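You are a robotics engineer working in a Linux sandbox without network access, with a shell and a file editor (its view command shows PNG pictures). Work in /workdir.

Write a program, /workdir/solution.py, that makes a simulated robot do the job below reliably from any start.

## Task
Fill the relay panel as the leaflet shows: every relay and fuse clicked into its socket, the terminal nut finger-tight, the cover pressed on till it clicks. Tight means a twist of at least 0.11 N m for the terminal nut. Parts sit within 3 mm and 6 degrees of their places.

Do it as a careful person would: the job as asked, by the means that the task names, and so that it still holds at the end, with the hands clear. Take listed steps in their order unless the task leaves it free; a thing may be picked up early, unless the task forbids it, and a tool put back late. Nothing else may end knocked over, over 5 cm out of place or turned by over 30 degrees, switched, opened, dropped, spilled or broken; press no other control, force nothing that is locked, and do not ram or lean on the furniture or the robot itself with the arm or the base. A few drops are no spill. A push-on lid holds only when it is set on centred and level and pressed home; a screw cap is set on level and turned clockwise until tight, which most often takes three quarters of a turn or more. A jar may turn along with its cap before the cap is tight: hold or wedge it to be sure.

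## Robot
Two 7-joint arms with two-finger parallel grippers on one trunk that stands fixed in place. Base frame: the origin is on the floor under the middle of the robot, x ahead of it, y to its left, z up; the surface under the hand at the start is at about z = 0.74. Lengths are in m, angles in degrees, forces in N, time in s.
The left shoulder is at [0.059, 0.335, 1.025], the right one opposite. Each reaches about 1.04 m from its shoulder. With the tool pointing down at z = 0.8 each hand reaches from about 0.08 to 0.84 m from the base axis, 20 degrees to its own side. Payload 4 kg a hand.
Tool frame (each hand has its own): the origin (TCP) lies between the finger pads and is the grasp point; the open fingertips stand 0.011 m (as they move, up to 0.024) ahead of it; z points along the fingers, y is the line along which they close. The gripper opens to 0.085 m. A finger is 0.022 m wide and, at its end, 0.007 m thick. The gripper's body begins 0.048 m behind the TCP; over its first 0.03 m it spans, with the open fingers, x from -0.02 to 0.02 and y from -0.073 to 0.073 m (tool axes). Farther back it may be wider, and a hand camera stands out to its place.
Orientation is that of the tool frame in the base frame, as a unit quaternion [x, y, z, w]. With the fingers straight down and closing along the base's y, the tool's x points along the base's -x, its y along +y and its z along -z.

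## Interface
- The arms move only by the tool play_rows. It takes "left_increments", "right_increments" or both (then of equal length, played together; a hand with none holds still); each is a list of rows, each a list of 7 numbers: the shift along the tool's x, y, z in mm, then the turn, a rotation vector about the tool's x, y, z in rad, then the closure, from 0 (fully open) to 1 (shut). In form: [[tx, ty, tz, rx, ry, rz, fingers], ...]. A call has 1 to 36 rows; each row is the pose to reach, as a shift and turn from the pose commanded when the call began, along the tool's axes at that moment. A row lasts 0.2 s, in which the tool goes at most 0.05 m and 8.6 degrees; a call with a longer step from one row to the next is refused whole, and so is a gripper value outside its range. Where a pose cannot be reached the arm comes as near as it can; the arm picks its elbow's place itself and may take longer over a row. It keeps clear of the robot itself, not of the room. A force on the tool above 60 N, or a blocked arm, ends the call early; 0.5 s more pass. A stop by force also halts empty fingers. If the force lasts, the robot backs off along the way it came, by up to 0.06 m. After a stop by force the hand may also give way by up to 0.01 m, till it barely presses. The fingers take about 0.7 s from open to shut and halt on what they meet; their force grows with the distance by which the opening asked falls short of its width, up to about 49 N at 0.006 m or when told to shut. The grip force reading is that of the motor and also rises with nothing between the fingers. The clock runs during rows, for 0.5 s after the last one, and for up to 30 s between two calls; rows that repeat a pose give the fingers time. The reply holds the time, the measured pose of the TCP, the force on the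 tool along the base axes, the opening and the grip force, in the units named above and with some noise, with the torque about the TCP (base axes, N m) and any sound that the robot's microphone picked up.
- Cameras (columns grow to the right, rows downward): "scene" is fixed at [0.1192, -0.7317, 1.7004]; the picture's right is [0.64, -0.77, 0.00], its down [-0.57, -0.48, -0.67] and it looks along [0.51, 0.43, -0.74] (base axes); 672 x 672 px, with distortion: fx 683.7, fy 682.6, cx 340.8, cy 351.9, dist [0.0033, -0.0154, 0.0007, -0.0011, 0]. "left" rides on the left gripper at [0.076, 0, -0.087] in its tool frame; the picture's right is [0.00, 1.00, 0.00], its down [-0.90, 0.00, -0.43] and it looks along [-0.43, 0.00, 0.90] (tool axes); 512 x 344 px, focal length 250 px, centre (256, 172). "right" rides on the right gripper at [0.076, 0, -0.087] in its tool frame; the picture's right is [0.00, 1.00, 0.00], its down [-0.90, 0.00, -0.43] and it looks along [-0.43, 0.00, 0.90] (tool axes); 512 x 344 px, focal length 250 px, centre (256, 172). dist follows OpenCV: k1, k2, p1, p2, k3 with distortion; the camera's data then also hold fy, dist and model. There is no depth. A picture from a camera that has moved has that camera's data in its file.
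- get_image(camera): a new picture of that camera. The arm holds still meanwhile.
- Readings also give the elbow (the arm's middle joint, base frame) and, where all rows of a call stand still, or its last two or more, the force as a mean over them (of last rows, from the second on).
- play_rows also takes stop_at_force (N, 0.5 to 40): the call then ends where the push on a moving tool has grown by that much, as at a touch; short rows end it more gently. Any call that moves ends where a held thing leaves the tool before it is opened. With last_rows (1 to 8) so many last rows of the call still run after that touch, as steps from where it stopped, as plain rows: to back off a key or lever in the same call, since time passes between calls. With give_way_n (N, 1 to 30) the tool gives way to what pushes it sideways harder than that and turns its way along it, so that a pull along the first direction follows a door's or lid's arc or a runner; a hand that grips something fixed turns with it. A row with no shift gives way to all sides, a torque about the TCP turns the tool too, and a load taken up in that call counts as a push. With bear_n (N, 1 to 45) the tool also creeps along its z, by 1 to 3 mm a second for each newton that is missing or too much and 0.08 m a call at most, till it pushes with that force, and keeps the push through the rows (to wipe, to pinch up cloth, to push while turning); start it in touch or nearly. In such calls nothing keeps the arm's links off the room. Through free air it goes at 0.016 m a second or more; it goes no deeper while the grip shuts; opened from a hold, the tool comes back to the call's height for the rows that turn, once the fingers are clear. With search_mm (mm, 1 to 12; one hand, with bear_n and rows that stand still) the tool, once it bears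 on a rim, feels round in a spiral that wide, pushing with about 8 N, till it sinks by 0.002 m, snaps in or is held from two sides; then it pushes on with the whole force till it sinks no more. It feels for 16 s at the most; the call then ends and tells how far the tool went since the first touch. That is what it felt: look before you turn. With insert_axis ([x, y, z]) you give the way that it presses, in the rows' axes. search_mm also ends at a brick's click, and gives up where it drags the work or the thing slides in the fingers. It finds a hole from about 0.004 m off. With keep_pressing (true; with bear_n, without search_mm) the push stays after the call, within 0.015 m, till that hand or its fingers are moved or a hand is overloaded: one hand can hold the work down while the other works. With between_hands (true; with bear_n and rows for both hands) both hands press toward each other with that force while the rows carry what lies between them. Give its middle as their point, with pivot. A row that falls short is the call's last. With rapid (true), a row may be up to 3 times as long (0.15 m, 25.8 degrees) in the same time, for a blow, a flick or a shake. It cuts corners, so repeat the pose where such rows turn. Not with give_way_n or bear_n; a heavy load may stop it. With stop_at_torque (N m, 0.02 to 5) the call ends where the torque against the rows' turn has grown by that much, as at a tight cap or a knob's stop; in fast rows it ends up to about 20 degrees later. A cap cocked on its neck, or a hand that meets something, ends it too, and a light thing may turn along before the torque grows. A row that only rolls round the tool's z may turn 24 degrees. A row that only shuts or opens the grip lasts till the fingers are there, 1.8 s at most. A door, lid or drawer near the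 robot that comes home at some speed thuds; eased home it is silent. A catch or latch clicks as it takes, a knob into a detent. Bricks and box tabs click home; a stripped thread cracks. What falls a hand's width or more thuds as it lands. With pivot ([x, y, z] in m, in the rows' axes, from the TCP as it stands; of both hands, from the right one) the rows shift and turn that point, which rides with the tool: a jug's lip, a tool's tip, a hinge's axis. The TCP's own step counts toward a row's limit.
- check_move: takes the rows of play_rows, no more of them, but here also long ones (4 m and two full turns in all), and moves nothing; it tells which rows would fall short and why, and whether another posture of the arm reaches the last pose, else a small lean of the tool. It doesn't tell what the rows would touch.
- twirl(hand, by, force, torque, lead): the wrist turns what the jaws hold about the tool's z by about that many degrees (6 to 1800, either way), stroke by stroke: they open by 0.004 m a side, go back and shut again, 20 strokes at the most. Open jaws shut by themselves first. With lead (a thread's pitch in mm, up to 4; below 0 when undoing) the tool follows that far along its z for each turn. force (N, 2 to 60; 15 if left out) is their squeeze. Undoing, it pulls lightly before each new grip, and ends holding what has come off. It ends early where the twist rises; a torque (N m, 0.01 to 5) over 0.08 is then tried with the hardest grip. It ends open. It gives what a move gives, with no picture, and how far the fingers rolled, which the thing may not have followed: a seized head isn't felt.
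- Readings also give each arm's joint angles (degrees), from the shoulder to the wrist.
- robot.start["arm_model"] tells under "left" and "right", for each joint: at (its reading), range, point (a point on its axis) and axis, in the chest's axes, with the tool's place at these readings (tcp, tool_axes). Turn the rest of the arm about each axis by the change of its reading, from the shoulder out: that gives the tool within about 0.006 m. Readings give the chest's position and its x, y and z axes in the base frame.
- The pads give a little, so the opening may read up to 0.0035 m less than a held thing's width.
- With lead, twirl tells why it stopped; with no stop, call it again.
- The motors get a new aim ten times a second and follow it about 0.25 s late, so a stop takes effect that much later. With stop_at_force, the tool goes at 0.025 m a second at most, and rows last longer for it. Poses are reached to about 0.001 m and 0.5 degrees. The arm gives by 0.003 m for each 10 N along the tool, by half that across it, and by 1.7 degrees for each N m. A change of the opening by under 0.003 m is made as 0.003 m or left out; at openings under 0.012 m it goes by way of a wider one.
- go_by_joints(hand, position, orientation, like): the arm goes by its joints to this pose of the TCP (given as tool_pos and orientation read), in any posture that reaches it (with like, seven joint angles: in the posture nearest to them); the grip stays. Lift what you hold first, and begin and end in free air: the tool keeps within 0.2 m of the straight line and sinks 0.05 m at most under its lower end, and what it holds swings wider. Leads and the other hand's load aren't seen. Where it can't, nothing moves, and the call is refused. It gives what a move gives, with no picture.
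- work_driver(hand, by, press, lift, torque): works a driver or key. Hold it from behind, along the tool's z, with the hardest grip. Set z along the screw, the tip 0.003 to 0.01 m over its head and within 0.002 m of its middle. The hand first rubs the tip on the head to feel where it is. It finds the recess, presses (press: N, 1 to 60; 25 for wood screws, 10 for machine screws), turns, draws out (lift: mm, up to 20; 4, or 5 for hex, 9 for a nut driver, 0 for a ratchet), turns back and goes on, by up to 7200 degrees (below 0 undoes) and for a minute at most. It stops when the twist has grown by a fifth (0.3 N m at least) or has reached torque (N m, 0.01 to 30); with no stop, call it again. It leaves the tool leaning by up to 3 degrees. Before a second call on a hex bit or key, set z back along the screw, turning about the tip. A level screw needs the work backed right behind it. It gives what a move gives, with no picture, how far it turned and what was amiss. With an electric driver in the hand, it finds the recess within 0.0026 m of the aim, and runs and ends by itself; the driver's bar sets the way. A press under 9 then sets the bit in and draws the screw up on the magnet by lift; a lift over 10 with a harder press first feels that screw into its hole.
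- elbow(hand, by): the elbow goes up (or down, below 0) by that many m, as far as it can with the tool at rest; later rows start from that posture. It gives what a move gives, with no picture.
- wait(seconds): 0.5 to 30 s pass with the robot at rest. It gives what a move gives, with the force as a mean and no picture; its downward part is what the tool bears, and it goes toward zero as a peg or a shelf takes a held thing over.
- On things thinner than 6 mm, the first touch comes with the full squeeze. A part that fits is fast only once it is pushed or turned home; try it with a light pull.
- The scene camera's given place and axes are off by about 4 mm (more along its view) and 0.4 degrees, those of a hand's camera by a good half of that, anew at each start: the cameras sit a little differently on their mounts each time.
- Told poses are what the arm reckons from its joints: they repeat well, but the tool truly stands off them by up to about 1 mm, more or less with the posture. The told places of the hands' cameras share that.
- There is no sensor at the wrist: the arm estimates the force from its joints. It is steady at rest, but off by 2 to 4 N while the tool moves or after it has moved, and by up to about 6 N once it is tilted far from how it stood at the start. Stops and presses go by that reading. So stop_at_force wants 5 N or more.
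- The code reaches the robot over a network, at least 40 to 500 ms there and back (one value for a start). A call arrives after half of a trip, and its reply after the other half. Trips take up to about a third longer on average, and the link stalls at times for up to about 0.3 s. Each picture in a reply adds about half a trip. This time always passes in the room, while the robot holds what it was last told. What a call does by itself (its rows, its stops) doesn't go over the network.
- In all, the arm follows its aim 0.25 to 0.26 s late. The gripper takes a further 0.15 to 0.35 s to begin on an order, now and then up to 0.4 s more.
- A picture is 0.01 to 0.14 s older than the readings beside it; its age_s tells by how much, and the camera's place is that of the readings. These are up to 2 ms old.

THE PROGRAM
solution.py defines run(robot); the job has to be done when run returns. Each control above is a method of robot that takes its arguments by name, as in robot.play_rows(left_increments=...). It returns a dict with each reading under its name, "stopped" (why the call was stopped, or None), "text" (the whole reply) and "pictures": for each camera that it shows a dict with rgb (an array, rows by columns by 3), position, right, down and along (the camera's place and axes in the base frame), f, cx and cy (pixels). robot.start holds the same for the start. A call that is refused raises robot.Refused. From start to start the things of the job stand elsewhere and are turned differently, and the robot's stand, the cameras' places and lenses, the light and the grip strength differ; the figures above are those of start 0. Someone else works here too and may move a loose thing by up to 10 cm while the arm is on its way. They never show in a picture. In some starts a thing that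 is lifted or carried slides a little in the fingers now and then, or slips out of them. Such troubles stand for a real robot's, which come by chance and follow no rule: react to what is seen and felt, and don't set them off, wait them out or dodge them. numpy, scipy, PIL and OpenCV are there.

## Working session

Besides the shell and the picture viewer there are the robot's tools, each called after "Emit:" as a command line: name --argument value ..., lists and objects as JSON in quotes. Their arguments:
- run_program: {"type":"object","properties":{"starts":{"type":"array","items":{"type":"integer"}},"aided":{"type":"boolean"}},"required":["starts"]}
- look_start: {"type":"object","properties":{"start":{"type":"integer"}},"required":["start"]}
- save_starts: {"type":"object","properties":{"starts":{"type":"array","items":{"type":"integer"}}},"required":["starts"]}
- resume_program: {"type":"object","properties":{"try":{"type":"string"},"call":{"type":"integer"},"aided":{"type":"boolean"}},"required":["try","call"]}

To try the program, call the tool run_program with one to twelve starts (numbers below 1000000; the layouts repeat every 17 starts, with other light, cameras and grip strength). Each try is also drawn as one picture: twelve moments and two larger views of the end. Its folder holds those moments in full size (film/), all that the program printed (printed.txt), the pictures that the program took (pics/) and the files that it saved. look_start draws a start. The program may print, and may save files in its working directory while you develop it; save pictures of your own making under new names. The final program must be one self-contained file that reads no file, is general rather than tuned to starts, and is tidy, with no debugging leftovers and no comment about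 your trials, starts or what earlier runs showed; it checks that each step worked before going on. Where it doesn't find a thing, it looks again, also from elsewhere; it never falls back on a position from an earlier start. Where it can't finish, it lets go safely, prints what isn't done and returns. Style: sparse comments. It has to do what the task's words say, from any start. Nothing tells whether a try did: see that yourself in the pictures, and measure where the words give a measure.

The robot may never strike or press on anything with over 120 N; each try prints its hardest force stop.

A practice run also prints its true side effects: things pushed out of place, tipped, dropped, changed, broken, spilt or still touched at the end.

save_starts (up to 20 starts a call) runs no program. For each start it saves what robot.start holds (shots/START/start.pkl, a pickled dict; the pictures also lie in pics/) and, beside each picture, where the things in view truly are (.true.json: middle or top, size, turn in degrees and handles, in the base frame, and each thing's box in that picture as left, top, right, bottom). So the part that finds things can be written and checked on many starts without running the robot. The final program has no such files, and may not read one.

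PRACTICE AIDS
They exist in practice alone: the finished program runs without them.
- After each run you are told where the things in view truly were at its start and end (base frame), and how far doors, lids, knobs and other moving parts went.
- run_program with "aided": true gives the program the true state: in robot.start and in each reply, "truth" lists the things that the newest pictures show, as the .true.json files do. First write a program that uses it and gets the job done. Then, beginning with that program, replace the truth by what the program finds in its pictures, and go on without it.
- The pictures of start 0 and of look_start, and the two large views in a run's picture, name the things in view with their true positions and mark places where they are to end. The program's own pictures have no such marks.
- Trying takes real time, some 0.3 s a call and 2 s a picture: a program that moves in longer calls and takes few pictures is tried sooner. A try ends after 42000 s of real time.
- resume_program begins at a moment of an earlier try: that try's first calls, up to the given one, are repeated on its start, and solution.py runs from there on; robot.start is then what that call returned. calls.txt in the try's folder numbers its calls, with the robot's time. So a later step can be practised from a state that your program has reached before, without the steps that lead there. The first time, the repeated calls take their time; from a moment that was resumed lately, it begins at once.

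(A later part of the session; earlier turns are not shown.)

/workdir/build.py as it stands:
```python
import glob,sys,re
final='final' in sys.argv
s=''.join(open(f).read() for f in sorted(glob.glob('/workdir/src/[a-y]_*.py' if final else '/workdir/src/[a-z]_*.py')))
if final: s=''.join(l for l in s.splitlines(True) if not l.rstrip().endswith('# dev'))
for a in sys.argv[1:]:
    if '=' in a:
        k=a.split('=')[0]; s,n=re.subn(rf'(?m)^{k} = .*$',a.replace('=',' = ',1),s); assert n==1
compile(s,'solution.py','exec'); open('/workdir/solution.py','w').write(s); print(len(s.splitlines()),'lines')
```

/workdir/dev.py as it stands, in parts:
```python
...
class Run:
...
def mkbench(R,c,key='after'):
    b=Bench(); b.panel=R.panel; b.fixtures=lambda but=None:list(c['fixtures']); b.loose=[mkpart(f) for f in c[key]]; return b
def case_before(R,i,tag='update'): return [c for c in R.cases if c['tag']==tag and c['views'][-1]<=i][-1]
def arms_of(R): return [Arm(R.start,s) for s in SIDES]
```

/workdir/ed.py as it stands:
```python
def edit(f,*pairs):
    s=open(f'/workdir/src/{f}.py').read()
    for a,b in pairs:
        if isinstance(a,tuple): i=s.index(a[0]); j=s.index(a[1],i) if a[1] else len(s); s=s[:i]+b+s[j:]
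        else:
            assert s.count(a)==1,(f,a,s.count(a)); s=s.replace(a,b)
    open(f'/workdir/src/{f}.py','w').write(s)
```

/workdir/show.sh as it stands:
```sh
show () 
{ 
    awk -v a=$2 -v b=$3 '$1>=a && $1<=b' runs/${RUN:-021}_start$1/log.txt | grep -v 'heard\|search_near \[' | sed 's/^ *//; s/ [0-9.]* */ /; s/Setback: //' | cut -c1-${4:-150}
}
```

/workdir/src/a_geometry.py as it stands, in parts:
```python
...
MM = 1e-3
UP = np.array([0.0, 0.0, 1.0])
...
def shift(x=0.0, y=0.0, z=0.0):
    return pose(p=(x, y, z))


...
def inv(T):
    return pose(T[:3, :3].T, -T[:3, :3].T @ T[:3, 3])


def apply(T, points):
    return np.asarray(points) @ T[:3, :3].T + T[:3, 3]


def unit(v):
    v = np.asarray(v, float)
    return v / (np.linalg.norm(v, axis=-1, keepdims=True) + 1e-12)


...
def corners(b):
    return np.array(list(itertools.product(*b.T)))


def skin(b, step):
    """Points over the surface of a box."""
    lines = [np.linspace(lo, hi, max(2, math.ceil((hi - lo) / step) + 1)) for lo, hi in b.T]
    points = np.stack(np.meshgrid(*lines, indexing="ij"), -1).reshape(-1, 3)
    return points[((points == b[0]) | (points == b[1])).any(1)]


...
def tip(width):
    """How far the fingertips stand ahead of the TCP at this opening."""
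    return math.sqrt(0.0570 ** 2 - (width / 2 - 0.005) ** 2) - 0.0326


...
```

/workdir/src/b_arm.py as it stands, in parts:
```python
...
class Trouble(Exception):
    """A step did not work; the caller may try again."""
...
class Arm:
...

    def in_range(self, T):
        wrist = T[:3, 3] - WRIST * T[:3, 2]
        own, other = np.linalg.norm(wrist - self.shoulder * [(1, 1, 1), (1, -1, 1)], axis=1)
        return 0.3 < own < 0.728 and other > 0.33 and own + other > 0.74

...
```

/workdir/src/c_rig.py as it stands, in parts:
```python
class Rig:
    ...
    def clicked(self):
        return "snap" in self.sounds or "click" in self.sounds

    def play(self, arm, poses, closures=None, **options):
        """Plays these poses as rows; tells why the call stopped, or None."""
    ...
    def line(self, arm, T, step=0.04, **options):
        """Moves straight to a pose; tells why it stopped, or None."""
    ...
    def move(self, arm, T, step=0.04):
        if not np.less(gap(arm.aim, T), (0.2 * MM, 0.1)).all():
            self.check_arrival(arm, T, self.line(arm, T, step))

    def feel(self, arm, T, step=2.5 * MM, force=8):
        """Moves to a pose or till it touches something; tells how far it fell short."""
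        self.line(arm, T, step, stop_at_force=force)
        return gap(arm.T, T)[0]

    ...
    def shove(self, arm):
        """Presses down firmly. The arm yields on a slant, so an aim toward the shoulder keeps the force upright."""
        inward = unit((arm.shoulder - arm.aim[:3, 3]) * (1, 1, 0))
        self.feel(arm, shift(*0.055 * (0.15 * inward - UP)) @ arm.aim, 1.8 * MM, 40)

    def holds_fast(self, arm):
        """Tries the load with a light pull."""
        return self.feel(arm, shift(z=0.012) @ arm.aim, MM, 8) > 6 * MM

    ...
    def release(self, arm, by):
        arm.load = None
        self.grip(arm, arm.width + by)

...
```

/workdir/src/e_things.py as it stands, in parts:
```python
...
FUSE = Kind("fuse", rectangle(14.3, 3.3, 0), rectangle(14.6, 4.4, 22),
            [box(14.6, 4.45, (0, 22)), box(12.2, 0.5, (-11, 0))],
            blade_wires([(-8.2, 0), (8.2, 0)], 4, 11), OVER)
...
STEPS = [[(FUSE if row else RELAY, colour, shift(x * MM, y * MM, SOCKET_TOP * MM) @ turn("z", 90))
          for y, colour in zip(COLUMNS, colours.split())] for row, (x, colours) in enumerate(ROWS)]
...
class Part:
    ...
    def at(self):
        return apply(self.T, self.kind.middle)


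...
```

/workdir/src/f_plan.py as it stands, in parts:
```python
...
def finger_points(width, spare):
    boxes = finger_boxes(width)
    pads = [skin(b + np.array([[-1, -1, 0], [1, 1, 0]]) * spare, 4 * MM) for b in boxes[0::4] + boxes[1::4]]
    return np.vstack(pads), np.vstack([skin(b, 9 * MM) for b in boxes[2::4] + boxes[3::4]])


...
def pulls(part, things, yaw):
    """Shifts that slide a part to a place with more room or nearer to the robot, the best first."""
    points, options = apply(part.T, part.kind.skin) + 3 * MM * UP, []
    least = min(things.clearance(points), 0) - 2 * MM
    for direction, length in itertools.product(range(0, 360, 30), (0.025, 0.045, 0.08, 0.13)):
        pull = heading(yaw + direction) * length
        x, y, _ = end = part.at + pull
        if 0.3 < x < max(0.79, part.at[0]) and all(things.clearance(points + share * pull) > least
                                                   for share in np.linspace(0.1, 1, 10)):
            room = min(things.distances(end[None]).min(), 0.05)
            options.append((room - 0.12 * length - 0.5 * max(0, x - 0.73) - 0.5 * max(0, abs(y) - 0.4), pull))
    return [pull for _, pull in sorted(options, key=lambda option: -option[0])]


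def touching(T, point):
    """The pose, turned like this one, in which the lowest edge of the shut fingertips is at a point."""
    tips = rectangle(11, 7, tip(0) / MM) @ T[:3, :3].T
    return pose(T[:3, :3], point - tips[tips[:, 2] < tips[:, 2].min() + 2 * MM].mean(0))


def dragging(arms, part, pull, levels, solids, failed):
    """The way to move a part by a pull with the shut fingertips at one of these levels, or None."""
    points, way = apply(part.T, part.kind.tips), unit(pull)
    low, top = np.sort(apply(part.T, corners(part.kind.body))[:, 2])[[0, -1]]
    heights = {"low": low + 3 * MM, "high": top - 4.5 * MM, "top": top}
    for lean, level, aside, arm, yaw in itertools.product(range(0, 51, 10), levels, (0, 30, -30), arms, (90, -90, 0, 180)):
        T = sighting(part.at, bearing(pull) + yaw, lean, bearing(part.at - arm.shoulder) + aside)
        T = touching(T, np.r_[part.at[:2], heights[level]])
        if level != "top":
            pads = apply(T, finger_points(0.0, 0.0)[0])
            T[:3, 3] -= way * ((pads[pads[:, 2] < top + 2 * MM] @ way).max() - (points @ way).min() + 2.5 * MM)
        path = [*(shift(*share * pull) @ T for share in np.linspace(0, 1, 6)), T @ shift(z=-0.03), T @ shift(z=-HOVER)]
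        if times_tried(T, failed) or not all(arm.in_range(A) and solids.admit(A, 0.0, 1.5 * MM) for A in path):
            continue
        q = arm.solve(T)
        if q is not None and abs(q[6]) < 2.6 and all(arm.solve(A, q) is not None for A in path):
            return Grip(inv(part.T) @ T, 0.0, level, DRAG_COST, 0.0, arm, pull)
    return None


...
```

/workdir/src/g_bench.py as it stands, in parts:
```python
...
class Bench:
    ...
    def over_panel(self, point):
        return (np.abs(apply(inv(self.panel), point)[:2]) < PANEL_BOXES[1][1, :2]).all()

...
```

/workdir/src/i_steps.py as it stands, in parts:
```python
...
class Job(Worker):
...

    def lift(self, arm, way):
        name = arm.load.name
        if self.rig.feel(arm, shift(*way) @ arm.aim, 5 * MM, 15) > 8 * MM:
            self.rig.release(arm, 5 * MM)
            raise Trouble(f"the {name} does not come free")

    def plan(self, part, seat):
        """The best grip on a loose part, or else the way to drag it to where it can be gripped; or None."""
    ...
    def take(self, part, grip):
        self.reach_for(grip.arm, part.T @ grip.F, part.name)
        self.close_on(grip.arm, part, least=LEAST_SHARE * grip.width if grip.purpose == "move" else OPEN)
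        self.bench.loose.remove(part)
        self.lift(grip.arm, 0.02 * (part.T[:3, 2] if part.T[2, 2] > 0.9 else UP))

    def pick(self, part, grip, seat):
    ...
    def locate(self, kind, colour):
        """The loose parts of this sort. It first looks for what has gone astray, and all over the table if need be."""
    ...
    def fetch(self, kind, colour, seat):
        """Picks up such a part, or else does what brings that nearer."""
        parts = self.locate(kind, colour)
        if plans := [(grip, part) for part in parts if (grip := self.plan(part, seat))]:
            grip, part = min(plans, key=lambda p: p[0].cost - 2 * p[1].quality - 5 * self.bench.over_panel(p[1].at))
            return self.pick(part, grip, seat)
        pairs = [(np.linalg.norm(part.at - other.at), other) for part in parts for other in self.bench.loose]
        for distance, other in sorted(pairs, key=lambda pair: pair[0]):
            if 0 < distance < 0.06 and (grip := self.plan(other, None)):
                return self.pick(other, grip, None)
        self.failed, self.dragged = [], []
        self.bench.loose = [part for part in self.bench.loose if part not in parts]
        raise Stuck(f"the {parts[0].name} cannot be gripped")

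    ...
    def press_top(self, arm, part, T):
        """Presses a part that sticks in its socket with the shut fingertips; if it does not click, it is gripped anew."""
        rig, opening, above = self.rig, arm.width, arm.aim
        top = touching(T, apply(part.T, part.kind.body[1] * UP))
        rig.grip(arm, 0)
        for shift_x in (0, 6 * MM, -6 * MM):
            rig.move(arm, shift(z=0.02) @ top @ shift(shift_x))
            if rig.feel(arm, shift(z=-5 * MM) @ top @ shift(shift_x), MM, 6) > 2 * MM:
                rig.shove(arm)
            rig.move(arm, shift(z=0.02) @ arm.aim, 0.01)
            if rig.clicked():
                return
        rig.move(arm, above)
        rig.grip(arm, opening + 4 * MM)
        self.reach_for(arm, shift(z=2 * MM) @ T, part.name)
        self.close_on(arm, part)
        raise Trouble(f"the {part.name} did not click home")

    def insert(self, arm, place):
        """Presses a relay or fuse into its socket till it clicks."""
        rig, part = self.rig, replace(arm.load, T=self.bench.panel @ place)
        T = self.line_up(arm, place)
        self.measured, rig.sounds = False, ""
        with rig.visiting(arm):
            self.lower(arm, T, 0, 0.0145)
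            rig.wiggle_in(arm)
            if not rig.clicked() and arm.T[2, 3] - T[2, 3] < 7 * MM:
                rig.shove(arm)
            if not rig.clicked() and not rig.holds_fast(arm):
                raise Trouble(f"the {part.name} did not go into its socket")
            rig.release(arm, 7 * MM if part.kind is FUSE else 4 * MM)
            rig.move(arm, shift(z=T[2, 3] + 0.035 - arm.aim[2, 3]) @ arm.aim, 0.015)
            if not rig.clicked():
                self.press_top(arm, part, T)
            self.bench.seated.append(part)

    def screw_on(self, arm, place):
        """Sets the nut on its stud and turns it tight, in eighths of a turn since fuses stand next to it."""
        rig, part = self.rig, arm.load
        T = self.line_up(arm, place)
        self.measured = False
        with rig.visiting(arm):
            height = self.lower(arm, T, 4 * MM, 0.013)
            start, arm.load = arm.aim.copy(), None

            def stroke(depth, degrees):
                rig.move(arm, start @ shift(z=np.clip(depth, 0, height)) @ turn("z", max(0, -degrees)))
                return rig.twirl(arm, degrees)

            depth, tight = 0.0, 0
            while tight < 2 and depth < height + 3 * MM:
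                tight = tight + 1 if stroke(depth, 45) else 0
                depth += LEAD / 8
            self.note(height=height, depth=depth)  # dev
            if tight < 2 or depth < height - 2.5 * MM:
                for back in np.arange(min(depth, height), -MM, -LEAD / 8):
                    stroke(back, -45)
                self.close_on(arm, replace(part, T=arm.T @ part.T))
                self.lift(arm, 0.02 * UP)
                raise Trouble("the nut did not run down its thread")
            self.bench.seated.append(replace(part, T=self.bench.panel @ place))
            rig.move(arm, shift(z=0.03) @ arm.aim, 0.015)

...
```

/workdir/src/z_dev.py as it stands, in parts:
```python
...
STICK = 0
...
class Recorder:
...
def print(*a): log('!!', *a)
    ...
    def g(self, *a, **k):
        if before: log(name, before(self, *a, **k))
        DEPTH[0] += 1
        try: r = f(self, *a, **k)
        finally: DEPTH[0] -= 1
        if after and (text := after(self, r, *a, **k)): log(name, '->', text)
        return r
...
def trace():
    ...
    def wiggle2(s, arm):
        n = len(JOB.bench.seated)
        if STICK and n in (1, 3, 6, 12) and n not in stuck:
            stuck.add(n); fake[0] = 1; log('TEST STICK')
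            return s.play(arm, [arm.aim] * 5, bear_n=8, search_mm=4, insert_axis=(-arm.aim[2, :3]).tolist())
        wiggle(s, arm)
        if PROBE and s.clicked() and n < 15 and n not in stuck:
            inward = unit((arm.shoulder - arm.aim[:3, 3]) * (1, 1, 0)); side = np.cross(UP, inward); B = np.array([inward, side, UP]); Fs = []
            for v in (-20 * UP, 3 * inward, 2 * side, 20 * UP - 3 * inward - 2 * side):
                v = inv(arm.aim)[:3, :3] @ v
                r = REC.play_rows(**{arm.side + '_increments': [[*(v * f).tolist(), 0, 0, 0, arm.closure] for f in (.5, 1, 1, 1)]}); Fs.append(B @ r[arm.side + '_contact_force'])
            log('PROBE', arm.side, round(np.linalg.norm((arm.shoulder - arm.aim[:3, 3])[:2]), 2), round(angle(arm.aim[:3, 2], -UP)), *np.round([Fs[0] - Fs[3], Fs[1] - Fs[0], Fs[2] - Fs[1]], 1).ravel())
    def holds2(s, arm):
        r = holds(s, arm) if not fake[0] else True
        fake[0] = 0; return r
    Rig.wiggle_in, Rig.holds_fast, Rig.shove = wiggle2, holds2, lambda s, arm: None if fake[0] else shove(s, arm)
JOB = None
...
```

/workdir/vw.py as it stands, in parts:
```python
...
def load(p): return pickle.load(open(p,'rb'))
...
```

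View /workdir/o.png

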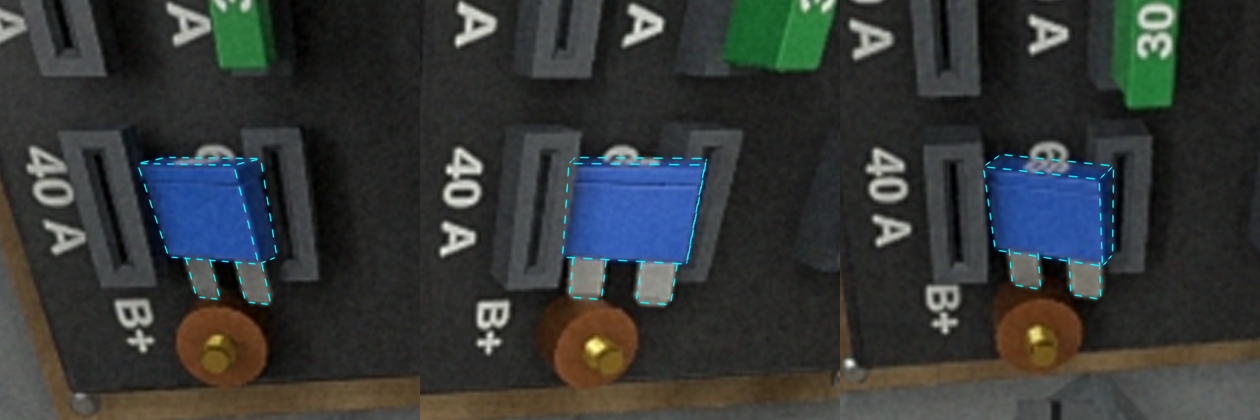

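```bash
cd /workdir && cat > t.py <<'E'
from ed import edit
edit('f_plan',
 ('''    points, way = apply(part.T, part.kind.tips), unit(pull)
    low, top = np.sort(apply(part.T, corners(part.kind.body))[:, 2])[[0, -1]]
''','''    points, body, way = apply(part.T, part.kind.skin), apply(part.T, skin(part.kind.body, 3 * MM)), unit(pull)
    low, top = body[:, 2].min(), body[:, 2].max()
'''),
 ('''        T = touching(T, np.r_[part.at[:2], heights[level]])
''','''        crest = body[body[:, 2] > heights[level] - 2.5 * MM].mean(0)
        T = touching(T, np.r_[crest[:2], heights[level]])
'''),
 ('''            pads = apply(T, finger_points(0.0, 0.0)[0])
            T[:3, 3] -= way * ((pads[pads[:, 2] < top + 2 * MM] @ way).max() - (points @ way).min() + 2.5 * MM)
''','''            pads, met = apply(T, finger_points(0.0, 0.0)[0]), points[points[:, 2] > heights[level]]
            T[:3, 3] -= way * ((pads[pads[:, 2] < top + 2 * MM] @ way).max() - (met @ way).min() + 2.5 * MM)
'''))
edit('c_rig',('0.15 * inward','0.3 * inward'))
edit('i_steps',
 ('''    def lift(self, arm, way):
        name = arm.load.name
        if self.rig.feel(arm, shift(*way) @ arm.aim, 5 * MM, 15) > 8 * MM:
''','''    def lift(self, arm, way, force=15):
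        name = arm.load.name
        if self.rig.feel(arm, shift(*way) @ arm.aim, 5 * MM, force) > 8 * MM:
'''),
 ('''        self.lift(grip.arm, 0.02 * (part.T[:3, 2] if part.T[2, 2] > 0.9 else UP))
''','''        if part.T[2, 2] > 0.98 and self.bench.over_panel(part.at):
            self.lift(grip.arm, 0.04 * UP, 40)
        else:
            self.lift(grip.arm, 0.02 * (part.T[:3, 2] if part.T[2, 2] > 0.9 else UP))
'''),
 ('''        parts = self.locate(kind, colour)
        if plans := [(grip, part) for part in parts if (grip := self.plan(part, seat))]:
            grip, part = min(plans, key=lambda p: p[0].cost - 2 * p[1].quality - 5 * self.bench.over_panel(p[1].at))
''','''        parts = self.locate(kind, colour)
        parts = [part for part in parts if self.bench.over_panel(part.at)] or parts
        if plans := [(grip, part) for part in parts if (grip := self.plan(part, seat))]:
            grip, part = min(plans, key=lambda p: p[0].cost - 2 * p[1].quality)
'''),
 ('''                rig.shove(arm)
            rig.move(arm, shift(z=0.02) @ arm.aim, 0.01)
            if rig.clicked():
                return
''','''                rig.shove(arm)
            if rig.clicked():
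                return self.bench.seated.append(part)
            rig.move(arm, shift(z=0.02) @ arm.aim, 0.01)
'''),
 (('''            if not rig.clicked() and arm.T[2, 3] - T[2, 3] < 7 * MM:''','    def screw_on('),
 '''            entered = arm.T[2, 3] - T[2, 3] < 7 * MM
            if entered and not rig.clicked():
                rig.shove(arm)
            if rig.clicked():
                self.bench.seated.append(part)
            elif not (entered and rig.holds_fast(arm)):
                raise Trouble(f"the {part.name} did not go into its socket")
            rig.release(arm, 7 * MM if part.kind is FUSE else 4 * MM)
            rig.move(arm, shift(z=T[2, 3] + 0.035 - arm.aim[2, 3]) @ arm.aim, 0.015)
            if part not in self.bench.seated:
                self.press_top(arm, part, T)

'''))
edit('z_dev',("lambda s, arm: None if fake[0] else shove(s, arm)","lambda s, arm: s.feel(arm, shift(z=-.02) @ arm.aim, MM, 5) if fake[0] else shove(s, arm)"),
 ("        n = len(JOB.bench.seated)\n        if STICK","        n = len(JOB.bench.seated); fake[0] = 0\n        if STICK"),
 ("            return s.play(arm, [arm.aim] * 5, bear_n=8, search_mm=4, insert_axis=(-arm.aim[2, :3]).tolist())","            s.play(arm, [arm.aim] * 5, bear_n=8, search_mm=4, insert_axis=(-arm.aim[2, :3]).tolist()); fake[0] = not s.clicked() and arm.T[2, 3] - JOB.T_seat[2, 3] < .007; return"))
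E
python t.py; cat > t.py <<'E'
from dev import *
R=Run('021_start8'); arms=arms_of(R)
for i in (991,1015):
    c=case_before(R,i); b=mkbench(R,c); p=min(b.loose,key=lambda p:np.linalg.norm(p.at-c['around']))
    seat=[R.panel@pl for s in STEPS for k,col,pl in s if k is p.kind and col==p.colour][0]
    J=Job.__new__(Job); J.bench=b; J.rig=type('R',(),dict(arms=arms)); J.failed=[]; J.dragged=[]
    for k in range(5):
        t=time.time(); g=J.plan(p,seat)
        print(i,g and (g.arm.side,g.purpose,round(g.cost,1),g.pull if g.pull is None else np.round(g.pull*1e3),np.round(apply(inv(R.panel),apply(p.T@g.F,(0,0,tip(g.width))))*1e3)),round(time.time()-t))
        if g.pull is not None: J.dragged.append((p.at,g.pull,g.purpose))
        else: J.failed.append(p.T@g.F)
E
OMP_NUM_THREADS=1 python t.py; cat runs/019_start*/log.txt runs/021_start*/log.txt | awk '/ insert /{ins=1} /press_on|screw_on/{ins=0} /TEST STICK/{ins=0} ins&&/wiggle_in/{w++; if(prev~/snap/||pp~/snap/)s++} ins&&/shove ->/{sh++; if(prev~/snap/)ss++} {pp=prev;prev=$0} END{print w,s,sh,ss}'
```

```text
991 ('left', 'high', 10, array([13., 22.,  0.]), array([ -33., -106.,   50.])) 3
991 ('left', 'top', 10, array([13., 22.,  0.]), array([ -6., -82.,  56.])) 3
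991 ('right', 'move', np.float64(15.0), None, array([-24., -78.,  45.])) 3
991 ('right', 'move', np.float64(17.0), None, array([-24., -78.,  45.])) 3
991 ('right', 'move', np.float64(19.0), None, array([-24., -78.,  45.])) 3
1015 ('left', 'top', 10, array([ 0., 25.,  0.]), array([-16., -88.,  55.])) 3
1015 ('right', 'move', np.float64(16.2), None, array([-25., -77.,  46.])) 4
1015 ('right', 'move', np.float64(18.2), None, array([-25., -77.,  46.])) 4
1015 ('right', 'move', np.float64(20.2), None, array([-25., -77.,  46.])) 4
1015 ('right', 'move', np.float64(22.2), None, array([-25., -77.,  46.])) 4
270 247 23 17
```

```bash
cd /workdir && cat > t.py <<'E'
from ed import edit
edit('f_plan',('(0.025, 0.045, 0.08, 0.13)','(0.014, 0.025, 0.045, 0.08, 0.13)'))
edit('b_arm',('''    def in_range(self, T):''','''    def pressing(self):
        """The way to aim for an upright press: the arm yields on a slant, so that way leans toward the shoulder."""
        return unit(0.3 * unit((self.shoulder - self.aim[:3, 3]) * (1, 1, 0)) - UP)

    def in_range(self, T):'''))
edit('c_rig',("insert_axis=(-arm.aim[2, :3]).tolist()","insert_axis=(arm.pressing() @ arm.aim[:3, :3]).tolist()"),
 (('        """Presses down firmly.','    def holds_fast'),'''        self.feel(arm, shift(*0.058 * arm.pressing()) @ arm.aim, 1.8 * MM, 40)

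'''))
E
python t.py; grep -n "def feel" -A22 src/c_rig.py; python build.py SPILL=9 STICK=1
```

```text
66:    def feel(self, arm, T, step=2.5 * MM, force=8):
67-        """Moves to a pose or till it touches something; tells how far it fell short."""
68-        self.line(arm, T, step, stop_at_force=force)
69-        return gap(arm.T, T)[0]
70-
71-    def wiggle_in(self, arm):
72-        """Feels round for the way in under the load, and bears down once it is found."""
73-        self.play(arm, [arm.aim] * 5, bear_n=45, search_mm=4, insert_axis=(arm.pressing() @ arm.aim[:3, :3]).tolist())
74-
75-    def shove(self, arm):
76-        self.feel(arm, shift(*0.058 * arm.pressing()) @ arm.aim, 1.8 * MM, 40)
77-
78-    def holds_fast(self, arm):
79-        """Tries the load with a light pull."""
80-        return self.feel(arm, shift(z=0.012) @ arm.aim, MM, 8) > 6 * MM
81-
82-    def twirl(self, arm, degrees):
83-        """One stroke on the nut, clockwise or back; tells whether it met the torque."""
84-        reply = self.call("twirl", hand=arm.side, by=degrees, force=15, torque=TORQUE, lead=math.copysign(LEAD / MM, degrees))
85-        self.take_in(reply, arm, None)
86-        arm.closure = closure_for(arm.width)
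87-        return "torque asked for" in reply["text"]
88-
2289 lines
```

```bash
cd /workdir && cat > t.py <<'E'
from ed import edit
edit('c_rig',('''        self.feel(arm, shift(*0.058 * arm.pressing()) @ arm.aim, 1.8 * MM, 40)
''','''        """Presses down firmly, and leaves no push standing."""
        deep = shift(*0.059 * arm.pressing()) @ arm.aim
        if not self.line(arm, deep, 2 * MM, stop_at_force=40):
            arm.aim = deep
            self.line(arm, arm.T, 0.01)
'''))
E
python t.py; python build.py SPILL=9 STICK=1
```

```text
2293 lines
```

Emit:
run_program --starts '[8,16,9,0,11,2,13]' --aided true

```text
start 8: the program ran to its end; ended at 3424 s after 1627 calls; force stops 0; side effects: none; picture: runs/022_start8/film.png
truly, at the start (base frame, m): grey panel relay middle [0.57, 0.153, 0.757], turned 98.0 degrees; black panel relay middle [0.782, 0.465, 0.754], turned 162.0 degrees; purple panel relay middle [0.725, 0.032, 0.758], turned -6.0 degrees; black panel relay middle [0.751, 0.133, 0.754], turned -50.0 degrees; grey panel relay middle [0.622, 0.283, 0.762], turned -80.0 degrees; green thirty amp fuse middle [0.486, 0.324, 0.744], turned 125.0 degrees; blue sixty amp fuse middle [0.775, 0.269, 0.744], turned -70.0 degrees; yellow twenty amp fuse middle [0.57, 0.33, 0.757], turned 78.0 degrees; red fifty amp fuse middle [0.48, 0.021, 0.744], turned 152.0 degrees; orange forty amp fuse middle [0.487, 0.096, 0.744], turned -60.0 degrees; red fifty amp fuse middle [0.398, 0.367, 0.744], turned -165.0 degrees; yellow twenty amp fuse middle [0.478, 0.424, 0.744], turned -110.0 degrees; orange forty amp fuse middle [0.409, 0.121, 0.744], turned 164.0 degrees; green thirty amp fuse middle [0.353, 0.2, 0.744], turned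 141.0 degrees; blue sixty amp fuse middle [0.618, 0.18, 0.752], turned -136.0 degrees; terminal nut middle [0.48, -0.035, 0.749], turned 95.0 degrees
truly, at the end (base frame, m): grey panel relay middle [0.666, -0.088, 0.791], turned 90.0 degrees; black panel relay middle [0.666, -0.042, 0.791], turned 90.0 degrees; purple panel relay middle [0.666, 0.005, 0.791], turned 90.0 degrees; black panel relay middle [0.666, 0.05, 0.791], turned 90.0 degrees; grey panel relay middle [0.666, 0.096, 0.791], turned 90.0 degrees; green thirty amp fuse middle [0.573, 0.096, 0.788], turned 90.0 degrees; blue sixty amp fuse middle [0.612, -0.087, 0.788], turned 90.0 degrees; yellow twenty amp fuse middle [0.573, 0.005, 0.789], turned 90.0 degrees; red fifty amp fuse middle [0.612, 0.096, 0.788], turned 90.0 degrees; orange forty amp fuse middle [0.612, 0.005, 0.788], turned -90.0 degrees; red fifty amp fuse middle [0.573, -0.041, 0.788], turned 90.0 degrees; yellow twenty amp fuse middle [0.612, 0.051, 0.788], turned 90.0 degrees; orange forty amp fuse middle [0.573, -0.087, 0.788], turned 90.0 degrees; green thirty amp fuse middle [0.612, -0.042, 0.788], turned 90.0 degrees; blue sixty amp fuse middle [0.573, 0.05, 0.788], turned 90.0 degrees; terminal nut middle [0.592, -0.122, 0.794], turned 45.0 degrees
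seated 17 clock 3423 real 3005 cpu 78

start 16: the program ran to its end; ended at 3413 s after 1677 calls; force stops 0; side effects: none; picture: runs/022_start16/film.png
truly, at the start (base frame, m): grey panel relay middle [0.531, 0.098, 0.754], turned -173.0 degrees; black panel relay middle [0.618, 0.185, 0.767], turned 14.0 degrees; purple panel relay middle [0.404, 0.076, 0.754], turned 104.0 degrees; black panel relay middle [0.442, -0.067, 0.754], turned 179.0 degrees; grey panel relay middle [0.452, -0.011, 0.754], turned -75.0 degrees; green thirty amp fuse middle [0.563, -0.017, 0.747], turned -30.0 degrees; blue sixty amp fuse middle [0.485, -0.119, 0.744], turned -43.0 degrees; yellow twenty amp fuse middle [0.773, 0.179, 0.744], turned 96.0 degrees; red fifty amp fuse middle [0.744, 0.261, 0.752], turned -88.0 degrees; orange forty amp fuse middle [0.484, 0.154, 0.744], turned -81.0 degrees; red fifty amp fuse middle [0.376, 0.152, 0.744], turned 134.0 degrees; yellow twenty amp fuse middle [0.658, 0.071, 0.748], turned 158.0 degrees; orange forty amp fuse middle [0.805, 0.091, 0.744], turned -123.0 degrees; green thirty amp fuse middle [0.657, 0.043, 0.751], turned -95.0 degrees; blue sixty amp fuse middle [0.401, 0.274, 0.744], turned 150.0 degrees; terminal nut middle [0.595, -0.29, 0.749], turned -49.0 degrees
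truly, at the end (base frame, m): grey panel relay middle [0.716, -0.004, 0.79], turned 90.0 degrees; black panel relay middle [0.716, -0.142, 0.791], turned 90.0 degrees; purple panel relay middle [0.715, -0.096, 0.791], turned 90.0 degrees; black panel relay middle [0.716, -0.05, 0.791], turned 90.0 degrees; grey panel relay middle [0.715, -0.188, 0.791], turned 90.0 degrees; green thirty amp fuse middle [0.662, -0.141, 0.788], turned 90.0 degrees; blue sixty amp fuse middle [0.623, -0.05, 0.788], turned 90.0 degrees; yellow twenty amp fuse middle [0.662, -0.05, 0.788], turned 90.0 degrees; red fifty amp fuse middle [0.623, -0.142, 0.788], turned 90.0 degrees; orange forty amp fuse middle [0.662, -0.097, 0.788], turned -90.0 degrees; red fifty amp fuse middle [0.662, -0.004, 0.788], turned 90.0 degrees; yellow twenty amp fuse middle [0.623, -0.096, 0.788], turned 90.0 degrees; orange forty amp fuse middle [0.623, -0.188, 0.788], turned 90.0 degrees; green thirty amp fuse middle [0.623, -0.005, 0.788], turned 90.0 degrees; blue sixty amp fuse middle [0.662, -0.188, 0.788], turned -90.0 degrees; terminal nut middle [0.642, -0.222, 0.794], turned -45.0 degrees
seated 17 clock 3413 real 3064 cpu 93

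start 9: the program ran to its end; ended at 3957 s after 1802 calls; force stops 0; side effects: none; picture: runs/022_start9/film.png
truly, at the start (base frame, m): grey panel relay middle [0.403, 0.063, 0.754], turned 164.0 degrees; black panel relay middle [0.417, 0.248, 0.754], turned -170.0 degrees; purple panel relay middle [0.489, -0.106, 0.754], turned 172.0 degrees; black panel relay middle [0.44, 0.12, 0.754], turned 25.0 degrees; grey panel relay middle [0.514, 0.36, 0.754], turned 147.0 degrees; green thirty amp fuse middle [0.487, 0.162, 0.744], turned 83.0 degrees; blue sixty amp fuse middle [0.522, 0.009, 0.748], turned -97.0 degrees; yellow twenty amp fuse middle [0.404, 0.369, 0.744], turned 87.0 degrees; red fifty amp fuse middle [0.406, -0.132, 0.744], turned 136.0 degrees; orange forty amp fuse middle [0.455, 0.043, 0.744], turned 115.0 degrees; red fifty amp fuse middle [0.684, 0.232, 0.752], turned -166.0 degrees; yellow twenty amp fuse middle [0.623, 0.293, 0.757], turned -81.0 degrees; orange forty amp fuse middle [0.697, 0.141, 0.744], turned 36.0 degrees; green thirty amp fuse middle [0.743, 0.409, 0.748], turned -129.0 degrees; blue sixty amp fuse middle [0.579, 0.194, 0.749], turned 165.0 degrees; terminal nut middle [0.735, -0.214, 0.749], turned 137.0 degrees
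truly, at the end (base frame, m): grey panel relay middle [0.665, -0.138, 0.791], turned -90.0 degrees; black panel relay middle [0.666, 0.0, 0.79], turned 90.0 degrees; purple panel relay middle [0.666, -0.046, 0.79], turned 90.0 degrees; black panel relay middle [0.666, -0.092, 0.79], turned 90.0 degrees; grey panel relay middle [0.665, 0.046, 0.791], turned 90.0 degrees; green thirty amp fuse middle [0.612, -0.092, 0.788], turned 90.0 degrees; blue sixty amp fuse middle [0.612, -0.138, 0.788], turned 90.0 degrees; yellow twenty amp fuse middle [0.612, 0.0, 0.788], turned 90.0 degrees; red fifty amp fuse middle [0.612, 0.046, 0.788], turned -90.0 degrees; orange forty amp fuse middle [0.612, -0.046, 0.788], turned -90.0 degrees; red fifty amp fuse middle [0.573, -0.091, 0.788], turned -90.0 degrees; yellow twenty amp fuse middle [0.573, -0.046, 0.789], turned 90.0 degrees; orange forty amp fuse middle [0.573, -0.138, 0.788], turned 90.0 degrees; green thirty amp fuse middle [0.573, 0.046, 0.788], turned 90.0 degrees; blue sixty amp fuse middle [0.573, 0.0, 0.788], turned 90.0 degrees; terminal nut middle [0.592, -0.172, 0.794], turned 91.0 degrees
seated 17 clock 3957 real 3413 cpu 98

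start 0: the program ran to its end; ended at 3289 s after 1642 calls; force stops 0; side effects: none; picture: runs/022_start0/film.png
truly, at the start (base frame, m): grey panel relay middle [0.786, 0.255, 0.754], turned -151.0 degrees; black panel relay middle [0.662, -0.042, 0.757], turned -90.0 degrees; purple panel relay middle [0.441, -0.132, 0.754], turned -14.0 degrees; black panel relay middle [0.735, -0.028, 0.754], turned 83.0 degrees; grey panel relay middle [0.496, -0.269, 0.754], turned 67.0 degrees; green thirty amp fuse middle [0.599, 0.232, 0.75], turned 144.0 degrees; blue sixty amp fuse middle [0.412, 0.003, 0.744], turned -109.0 degrees; yellow twenty amp fuse middle [0.337, 0.069, 0.744], turned 70.0 degrees; red fifty amp fuse middle [0.744, 0.116, 0.744], turned -66.0 degrees; orange forty amp fuse middle [0.6, 0.291, 0.744], turned -126.0 degrees; red fifty amp fuse middle [0.511, 0.034, 0.748], turned 38.0 degrees; yellow twenty amp fuse middle [0.742, 0.043, 0.744], turned -41.0 degrees; orange forty amp fuse middle [0.507, 0.256, 0.744], turned -105.0 degrees; green thirty amp fuse middle [0.46, -0.04, 0.744], turned -160.0 degrees; blue sixty amp fuse middle [0.442, 0.134, 0.744], turned 96.0 degrees; terminal nut middle [0.439, -0.379, 0.749], turned 174.0 degrees
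truly, at the end (base frame, m): grey panel relay middle [0.666, -0.104, 0.791], turned 90.0 degrees; black panel relay middle [0.666, -0.242, 0.79], turned -90.0 degrees; purple panel relay middle [0.665, -0.196, 0.791], turned 90.0 degrees; black panel relay middle [0.666, -0.15, 0.79], turned 90.0 degrees; grey panel relay middle [0.665, -0.288, 0.791], turned 90.0 degrees; green thirty amp fuse middle [0.612, -0.242, 0.788], turned 90.0 degrees; blue sixty amp fuse middle [0.573, -0.149, 0.788], turned -90.0 degrees; yellow twenty amp fuse middle [0.612, -0.149, 0.789], turned -90.0 degrees; red fifty amp fuse middle [0.612, -0.104, 0.788], turned -90.0 degrees; orange forty amp fuse middle [0.573, -0.288, 0.788], turned -90.0 degrees; red fifty amp fuse middle [0.573, -0.242, 0.788], turned -90.0 degrees; yellow twenty amp fuse middle [0.573, -0.196, 0.788], turned -90.0 degrees; orange forty amp fuse middle [0.612, -0.196, 0.788], turned 90.0 degrees; green thirty amp fuse middle [0.573, -0.104, 0.788], turned 90.0 degrees; blue sixty amp fuse middle [0.612, -0.288, 0.788], turned 90.0 degrees; terminal nut middle [0.592, -0.322, 0.794], turned 179.0 degrees
seated 17 clock 3289 real 2874 cpu 77

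start 11: the program ran to its end; ended at 3415 s after 1655 calls; force stops 0; side effects: none; picture: runs/022_start11/film.png
truly, at the start (base frame, m): grey panel relay middle [0.724, 0.06, 0.757], turned -23.0 degrees; black panel relay middle [0.678, 0.44, 0.754], turned 108.0 degrees; purple panel relay middle [0.856, 0.181, 0.754], turned 90.0 degrees; black panel relay middle [0.549, 0.162, 0.757], turned 111.0 degrees; grey panel relay middle [0.367, 0.169, 0.754], turned 88.0 degrees; green thirty amp fuse middle [0.537, 0.532, 0.744], turned -49.0 degrees; blue sixty amp fuse middle [0.449, -0.024, 0.744], turned 71.0 degrees; yellow twenty amp fuse middle [0.468, 0.235, 0.744], turned -94.0 degrees; red fifty amp fuse middle [0.488, -0.088, 0.744], turned 117.0 degrees; orange forty amp fuse middle [0.446, 0.444, 0.744], turned 144.0 degrees; red fifty amp fuse middle [0.711, 0.463, 0.744], turned -120.0 degrees; yellow twenty amp fuse middle [0.771, 0.36, 0.744], turned -143.0 degrees; orange forty amp fuse middle [0.426, 0.127, 0.744], turned 114.0 degrees; green thirty amp fuse middle [0.547, 0.474, 0.744], turned 85.0 degrees; blue sixty amp fuse middle [0.472, 0.048, 0.744], turned 1.0 degrees; terminal nut middle [0.484, 0.108, 0.749], turned -52.0 degrees
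truly, at the end (base frame, m): grey panel relay middle [0.666, -0.088, 0.79], turned 90.0 degrees; black panel relay middle [0.665, 0.051, 0.791], turned 90.0 degrees; purple panel relay middle [0.666, 0.004, 0.791], turned 90.0 degrees; black panel relay middle [0.666, -0.042, 0.79], turned -90.0 degrees; grey panel relay middle [0.665, 0.097, 0.791], turned 90.0 degrees; green thirty amp fuse middle [0.612, -0.042, 0.788], turned 90.0 degrees; blue sixty amp fuse middle [0.612, -0.087, 0.788], turned 90.0 degrees; yellow twenty amp fuse middle [0.612, 0.051, 0.788], turned -90.0 degrees; red fifty amp fuse middle [0.612, 0.096, 0.788], turned 90.0 degrees; orange forty amp fuse middle [0.573, -0.088, 0.788], turned -90.0 degrees; red fifty amp fuse middle [0.573, -0.041, 0.788], turned 90.0 degrees; yellow twenty amp fuse middle [0.573, 0.005, 0.788], turned 90.0 degrees; orange forty amp fuse middle [0.612, 0.004, 0.788], turned -90.0 degrees; green thirty amp fuse middle [0.573, 0.096, 0.788], turned 90.0 degrees; blue sixty amp fuse middle [0.573, 0.05, 0.788], turned -90.0 degrees; terminal nut middle [0.532, -0.172, 0.751], turned 102.0 degrees
seated 15 clock 3415 real 3076 cpu 179

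start 2: the program ran to its end; ended at 4500 s after 2054 calls; force stops 0; side effects: none; picture: runs/022_start2/film.png
truly, at the start (base frame, m): grey panel relay middle [0.375, 0.297, 0.754], turned -74.0 degrees; black panel relay middle [0.507, 0.121, 0.757], turned 178.0 degrees; purple panel relay middle [0.807, 0.237, 0.754], turned -14.0 degrees; black panel relay middle [0.389, 0.037, 0.754], turned 143.0 degrees; grey panel relay middle [0.476, 0.027, 0.754], turned -117.0 degrees; green thirty amp fuse middle [0.705, 0.242, 0.751], turned 38.0 degrees; blue sixty amp fuse middle [0.766, 0.175, 0.744], turned 119.0 degrees; yellow twenty amp fuse middle [0.438, 0.279, 0.744], turned -41.0 degrees; red fifty amp fuse middle [0.403, -0.123, 0.744], turned 36.0 degrees; orange forty amp fuse middle [0.472, -0.11, 0.744], turned 53.0 degrees; red fifty amp fuse middle [0.421, 0.373, 0.744], turned 97.0 degrees; yellow twenty amp fuse middle [0.605, 0.354, 0.744], turned 4.0 degrees; orange forty amp fuse middle [0.759, 0.084, 0.744], turned -120.0 degrees; green thirty amp fuse middle [0.37, 0.142, 0.744], turned 56.0 degrees; blue sixty amp fuse middle [0.763, -0.06, 0.744], turned 53.0 degrees; terminal nut middle [0.451, -0.423, 0.749], turned 17.0 degrees
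truly, at the end (base frame, m): grey panel relay middle [0.666, -0.188, 0.791], turned 90.0 degrees; black panel relay middle [0.666, -0.141, 0.791], turned 90.0 degrees; purple panel relay middle [0.666, -0.096, 0.79], turned 90.0 degrees; black panel relay middle [0.666, -0.05, 0.79], turned -90.0 degrees; grey panel relay middle [0.666, -0.004, 0.79], turned -90.0 degrees; green thirty amp fuse middle [0.573, -0.004, 0.788], turned -90.0 degrees; blue sixty amp fuse middle [0.612, -0.188, 0.788], turned -90.0 degrees; yellow twenty amp fuse middle [0.612, -0.049, 0.788], turned 90.0 degrees; red fifty amp fuse middle [0.573, -0.142, 0.788], turned -90.0 degrees; orange forty amp fuse middle [0.612, -0.095, 0.788], turned 90.0 degrees; red fifty amp fuse middle [0.612, -0.004, 0.788], turned 90.0 degrees; yellow twenty amp fuse middle [0.573, -0.096, 0.788], turned -90.0 degrees; orange forty amp fuse middle [0.573, -0.187, 0.788], turned 90.0 degrees; green thirty amp fuse middle [0.612, -0.141, 0.788], turned 90.0 degrees; blue sixty amp fuse middle [0.573, -0.049, 0.788], turned -90.0 degrees; terminal nut middle [0.592, -0.222, 0.794], turned 1.0 degrees
seated 17 clock 4500 real 3769 cpu 133

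start 13: the program ran to its end; ended at 3988 s after 1803 calls; force stops 0; side effects: none; picture: runs/022_start13/film.png
truly, at the start (base frame, m): grey panel relay middle [0.667, 0.274, 0.762], turned -127.0 degrees; black panel relay middle [0.499, -0.016, 0.754], turned 6.0 degrees; purple panel relay middle [0.67, 0.388, 0.754], turned -180.0 degrees; black panel relay middle [0.558, 0.109, 0.758], turned -173.0 degrees; grey panel relay middle [0.462, 0.037, 0.754], turned -101.0 degrees; green thirty amp fuse middle [0.521, -0.19, 0.744], turned -89.0 degrees; blue sixty amp fuse middle [0.538, 0.372, 0.744], turned 164.0 degrees; yellow twenty amp fuse middle [0.384, 0.117, 0.744], turned 84.0 degrees; red fifty amp fuse middle [0.87, 0.227, 0.744], turned 57.0 degrees; orange forty amp fuse middle [0.482, 0.134, 0.744], turned 127.0 degrees; red fifty amp fuse middle [0.763, 0.164, 0.744], turned 90.0 degrees; yellow twenty amp fuse middle [0.553, 0.05, 0.744], turned -129.0 degrees; orange forty amp fuse middle [0.774, 0.087, 0.744], turned -107.0 degrees; green thirty amp fuse middle [0.55, 0.254, 0.744], turned -42.0 degrees; blue sixty amp fuse middle [0.699, 0.22, 0.761], turned 0.0 degrees; terminal nut middle [0.44, -0.159, 0.749], turned 135.0 degrees
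truly, at the end (base frame, m): grey panel relay middle [0.715, -0.188, 0.791], turned 90.0 degrees; black panel relay middle [0.716, -0.142, 0.79], turned 90.0 degrees; purple panel relay middle [0.716, -0.096, 0.79], turned 90.0 degrees; black panel relay middle [0.715, -0.05, 0.791], turned 90.0 degrees; grey panel relay middle [0.715, -0.004, 0.791], turned 90.0 degrees; green thirty amp fuse middle [0.664, -0.143, 0.795], turned -90.0 degrees; blue sixty amp fuse middle [0.662, -0.188, 0.788], turned -90.0 degrees; yellow twenty amp fuse middle [0.623, -0.096, 0.788], turned 90.0 degrees; red fifty amp fuse middle [0.623, -0.142, 0.788], turned -90.0 degrees; orange forty amp fuse middle [0.623, -0.188, 0.788], turned 90.0 degrees; red fifty amp fuse middle [0.662, -0.004, 0.788], turned 90.0 degrees; yellow twenty amp fuse middle [0.662, -0.05, 0.788], turned 90.0 degrees; orange forty amp fuse middle [0.662, -0.096, 0.788], turned -90.0 degrees; green thirty amp fuse middle [0.623, -0.004, 0.788], turned 90.0 degrees; blue sixty amp fuse middle [0.623, -0.05, 0.788], turned 90.0 degrees; terminal nut middle [0.64, -0.167, 0.78], turned 13.0 degrees
seated 15 clock 3988 real 3331 cpu 140
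```

```bash
cd /workdir && sed -i 's/RUN:-021/RUN:-022/' show.sh; . ./show.sh; cat runs/022_start*/log.txt | awk '/ insert /{ins=1} /press_on|screw_on/{ins=0} /TEST STICK/{ins=0} ins&&/wiggle_in/{w++; if(prev~/snap/||pp~/snap/)s++} ins&&/shove ->/{sh++; if(prev~/snap/)ss++} {pp=prev;prev=$0} END{print "wiggles",w,s,"shoves",sh,ss}'; cat > t.py <<'E'
from dev import *
R=Run('022_start13'); last=None
for i,(name,kw,r) in enumerate(R.L):
    if name=='get_image':
        for t in r['truth'] or []:
            if 'green' in t['name'] and abs(t['centre'][0]-.662)<.02 and abs(t['centre'][1]+.142)<.02 and t['centre'][2]<.8 and (t['centre'],t['tilt'])!=last: last=(t['centre'],t['tilt']); print(i+1,last)
E
OMP_NUM_THREADS=1 python t.py; for s in 13 11; do echo "--- $s"; n=$(grep -m1 '==== red nut' runs/022_start$s/log.txt | awk '{print $1}'); show $s $n 3000 125 | grep -v 'line_up\|note\|pick nut\|fit ===' | uniq -f1 -c | sed 's/^ *1 //' | awk 'NR>3' | head -24; done
```

```text
wiggles 80 64 shoves 21 16
1102 ([0.662, -0.142, 0.788], 0)
1596 ([0.664, -0.143, 0.795], 11)
--- 13
1666 screw_on right
1666 TEST SPILL nut
1669 !! the nut slipped out of the right hand.
1678 search_near -> missing []
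1678 plan -> nut at [ 0.639 -0.166  0.781] q0.61 tilt90 err [-0.6  1.3  1.4] t90 None
1678 !! the nut cannot be gripped.
1678 survey 
1724 survey -> missing []
1724 plan -> nut at [ 0.64  -0.166  0.781] q0.55 tilt90 err [0.2 0.9 0.9] t90 right high c10.0 w0 o0 lean0 pull[ -0. -14.   0
1732 plan -> nut at [ 0.64  -0.167  0.781] q0.59 tilt92 err [-0.2  0.1  1.1] t90 right high c10.0 w0 o0 lean0 pull[ -0. -14. 
1747 search_near -> missing []
1747 plan -> nut at [ 0.64  -0.167  0.781] q0.63 tilt87 err [-0.1  0.1  1. ] t90 None
1747 !! the nut cannot be gripped.
1747 survey 
1792 survey -> missing []
1792 plan -> nut at [ 0.64  -0.166  0.781] q0.56 tilt91 err [0.1 0.6 1.1] t90 right high c10.0 w0 o0 lean0 pull[ -0. -14.   0
1800 plan -> nut at [ 0.64  -0.167  0.781] q0.58 tilt91 err [-0.3  0.1  0.9] t90 None
1800 !! there is no room to grip the nut.
1800 plan -> nut at [ 0.64  -0.167  0.781] q0.58 tilt91 err [-0.3  0.1  0.9] t90 None
1800 !! the nut cannot be gripped.
1801 !! Not done: nut, cover.
1803 END [ 0.6697 -0.1096] [([0.64, -0.167, 0.78], 13.0, 90)]
--- 11
1350 screw_on left
1350 TEST SPILL nut
1353 !! the nut slipped out of the left hand.
1364 search_near -> missing []
      2 1364 plan -> nut at [ 0.53  -0.173  0.752] q0.72 tilt91 err [-1.5  0.6  1. ] t90 right top c10.0 w0 o0 lean10 pull[-130.    0
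1374 feel -> short 1.8 [ 0.2 -0.1  1.8]
1396 search_near -> missing []
1396 plan -> nut at [ 0.531 -0.172  0.752] q0.69 tilt90 err [-1.1 -0.4  1.3] t90 right top c10.0 w0 o0 lean10 pull[-69.  40. 
1403 plan -> nut at [ 0.53  -0.172  0.753] q0.65 tilt87 err [-1.8 -0.4  2.5] t90 right top c10.0 w0 o0 lean10 pull[-69.  40. 
1414 !! the fingertips did not meet the nut.
1414 plan -> nut at [ 0.53  -0.172  0.752] q0.62 tilt92 err [-1.5 -0.1  0.5] t90 left top c10.0 w0 o0 lean0 pull[-65. 113.   
1422 plan -> nut at [ 0.531 -0.172  0.751] q0.67 tilt85 err [-0.7 -0.2 -0.2] t90 None
1422 !! there is no room to grip the nut.
1422 plan -> nut at [ 0.531 -0.172  0.751] q0.67 tilt85 err [-0.7 -0.2 -0.2] t90 None
1422 !! the nut cannot be gripped.
1422 survey 
1471 survey -> missing []
1471 plan -> nut at [ 0.531 -0.172  0.751] q0.70 tilt92 err [-1.1  0.   0.1] t90 left top c10.0 w0 o0 lean0 pull[-69.  40.   
1478 plan -> nut at [ 0.533 -0.172  0.751] q0.67 tilt90 err [ 0.7  0.3 -0.2] t90 right top c10.0 w0 o0 lean10 pull[-69.  40. 
1487 plan -> nut at [ 0.53  -0.172  0.753] q0.64 tilt87 err [-1.5 -0.   1.6] t90 left top c10.0 w0 o0 lean0 pull[-69.  40.   
1495 plan -> nut at [ 0.532 -0.172  0.75 ] q0.67 tilt89 err [-0.4  0.1 -0.8] t90 left top c10.0 w0 o0 lean0 pull[-69.  40.   
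1499 feel -> short 3.7 [ 0.2 -1.   3.6]
1507 !! the left hand did not get there (out of reach).
1507 plan -> nut at [ 0.532 -0.172  0.751] q0.65 tilt85 err [-0.3  0.1  0.5] t90 left top c10.0 w0 o0 lean0 pull[-65. 113.   
```

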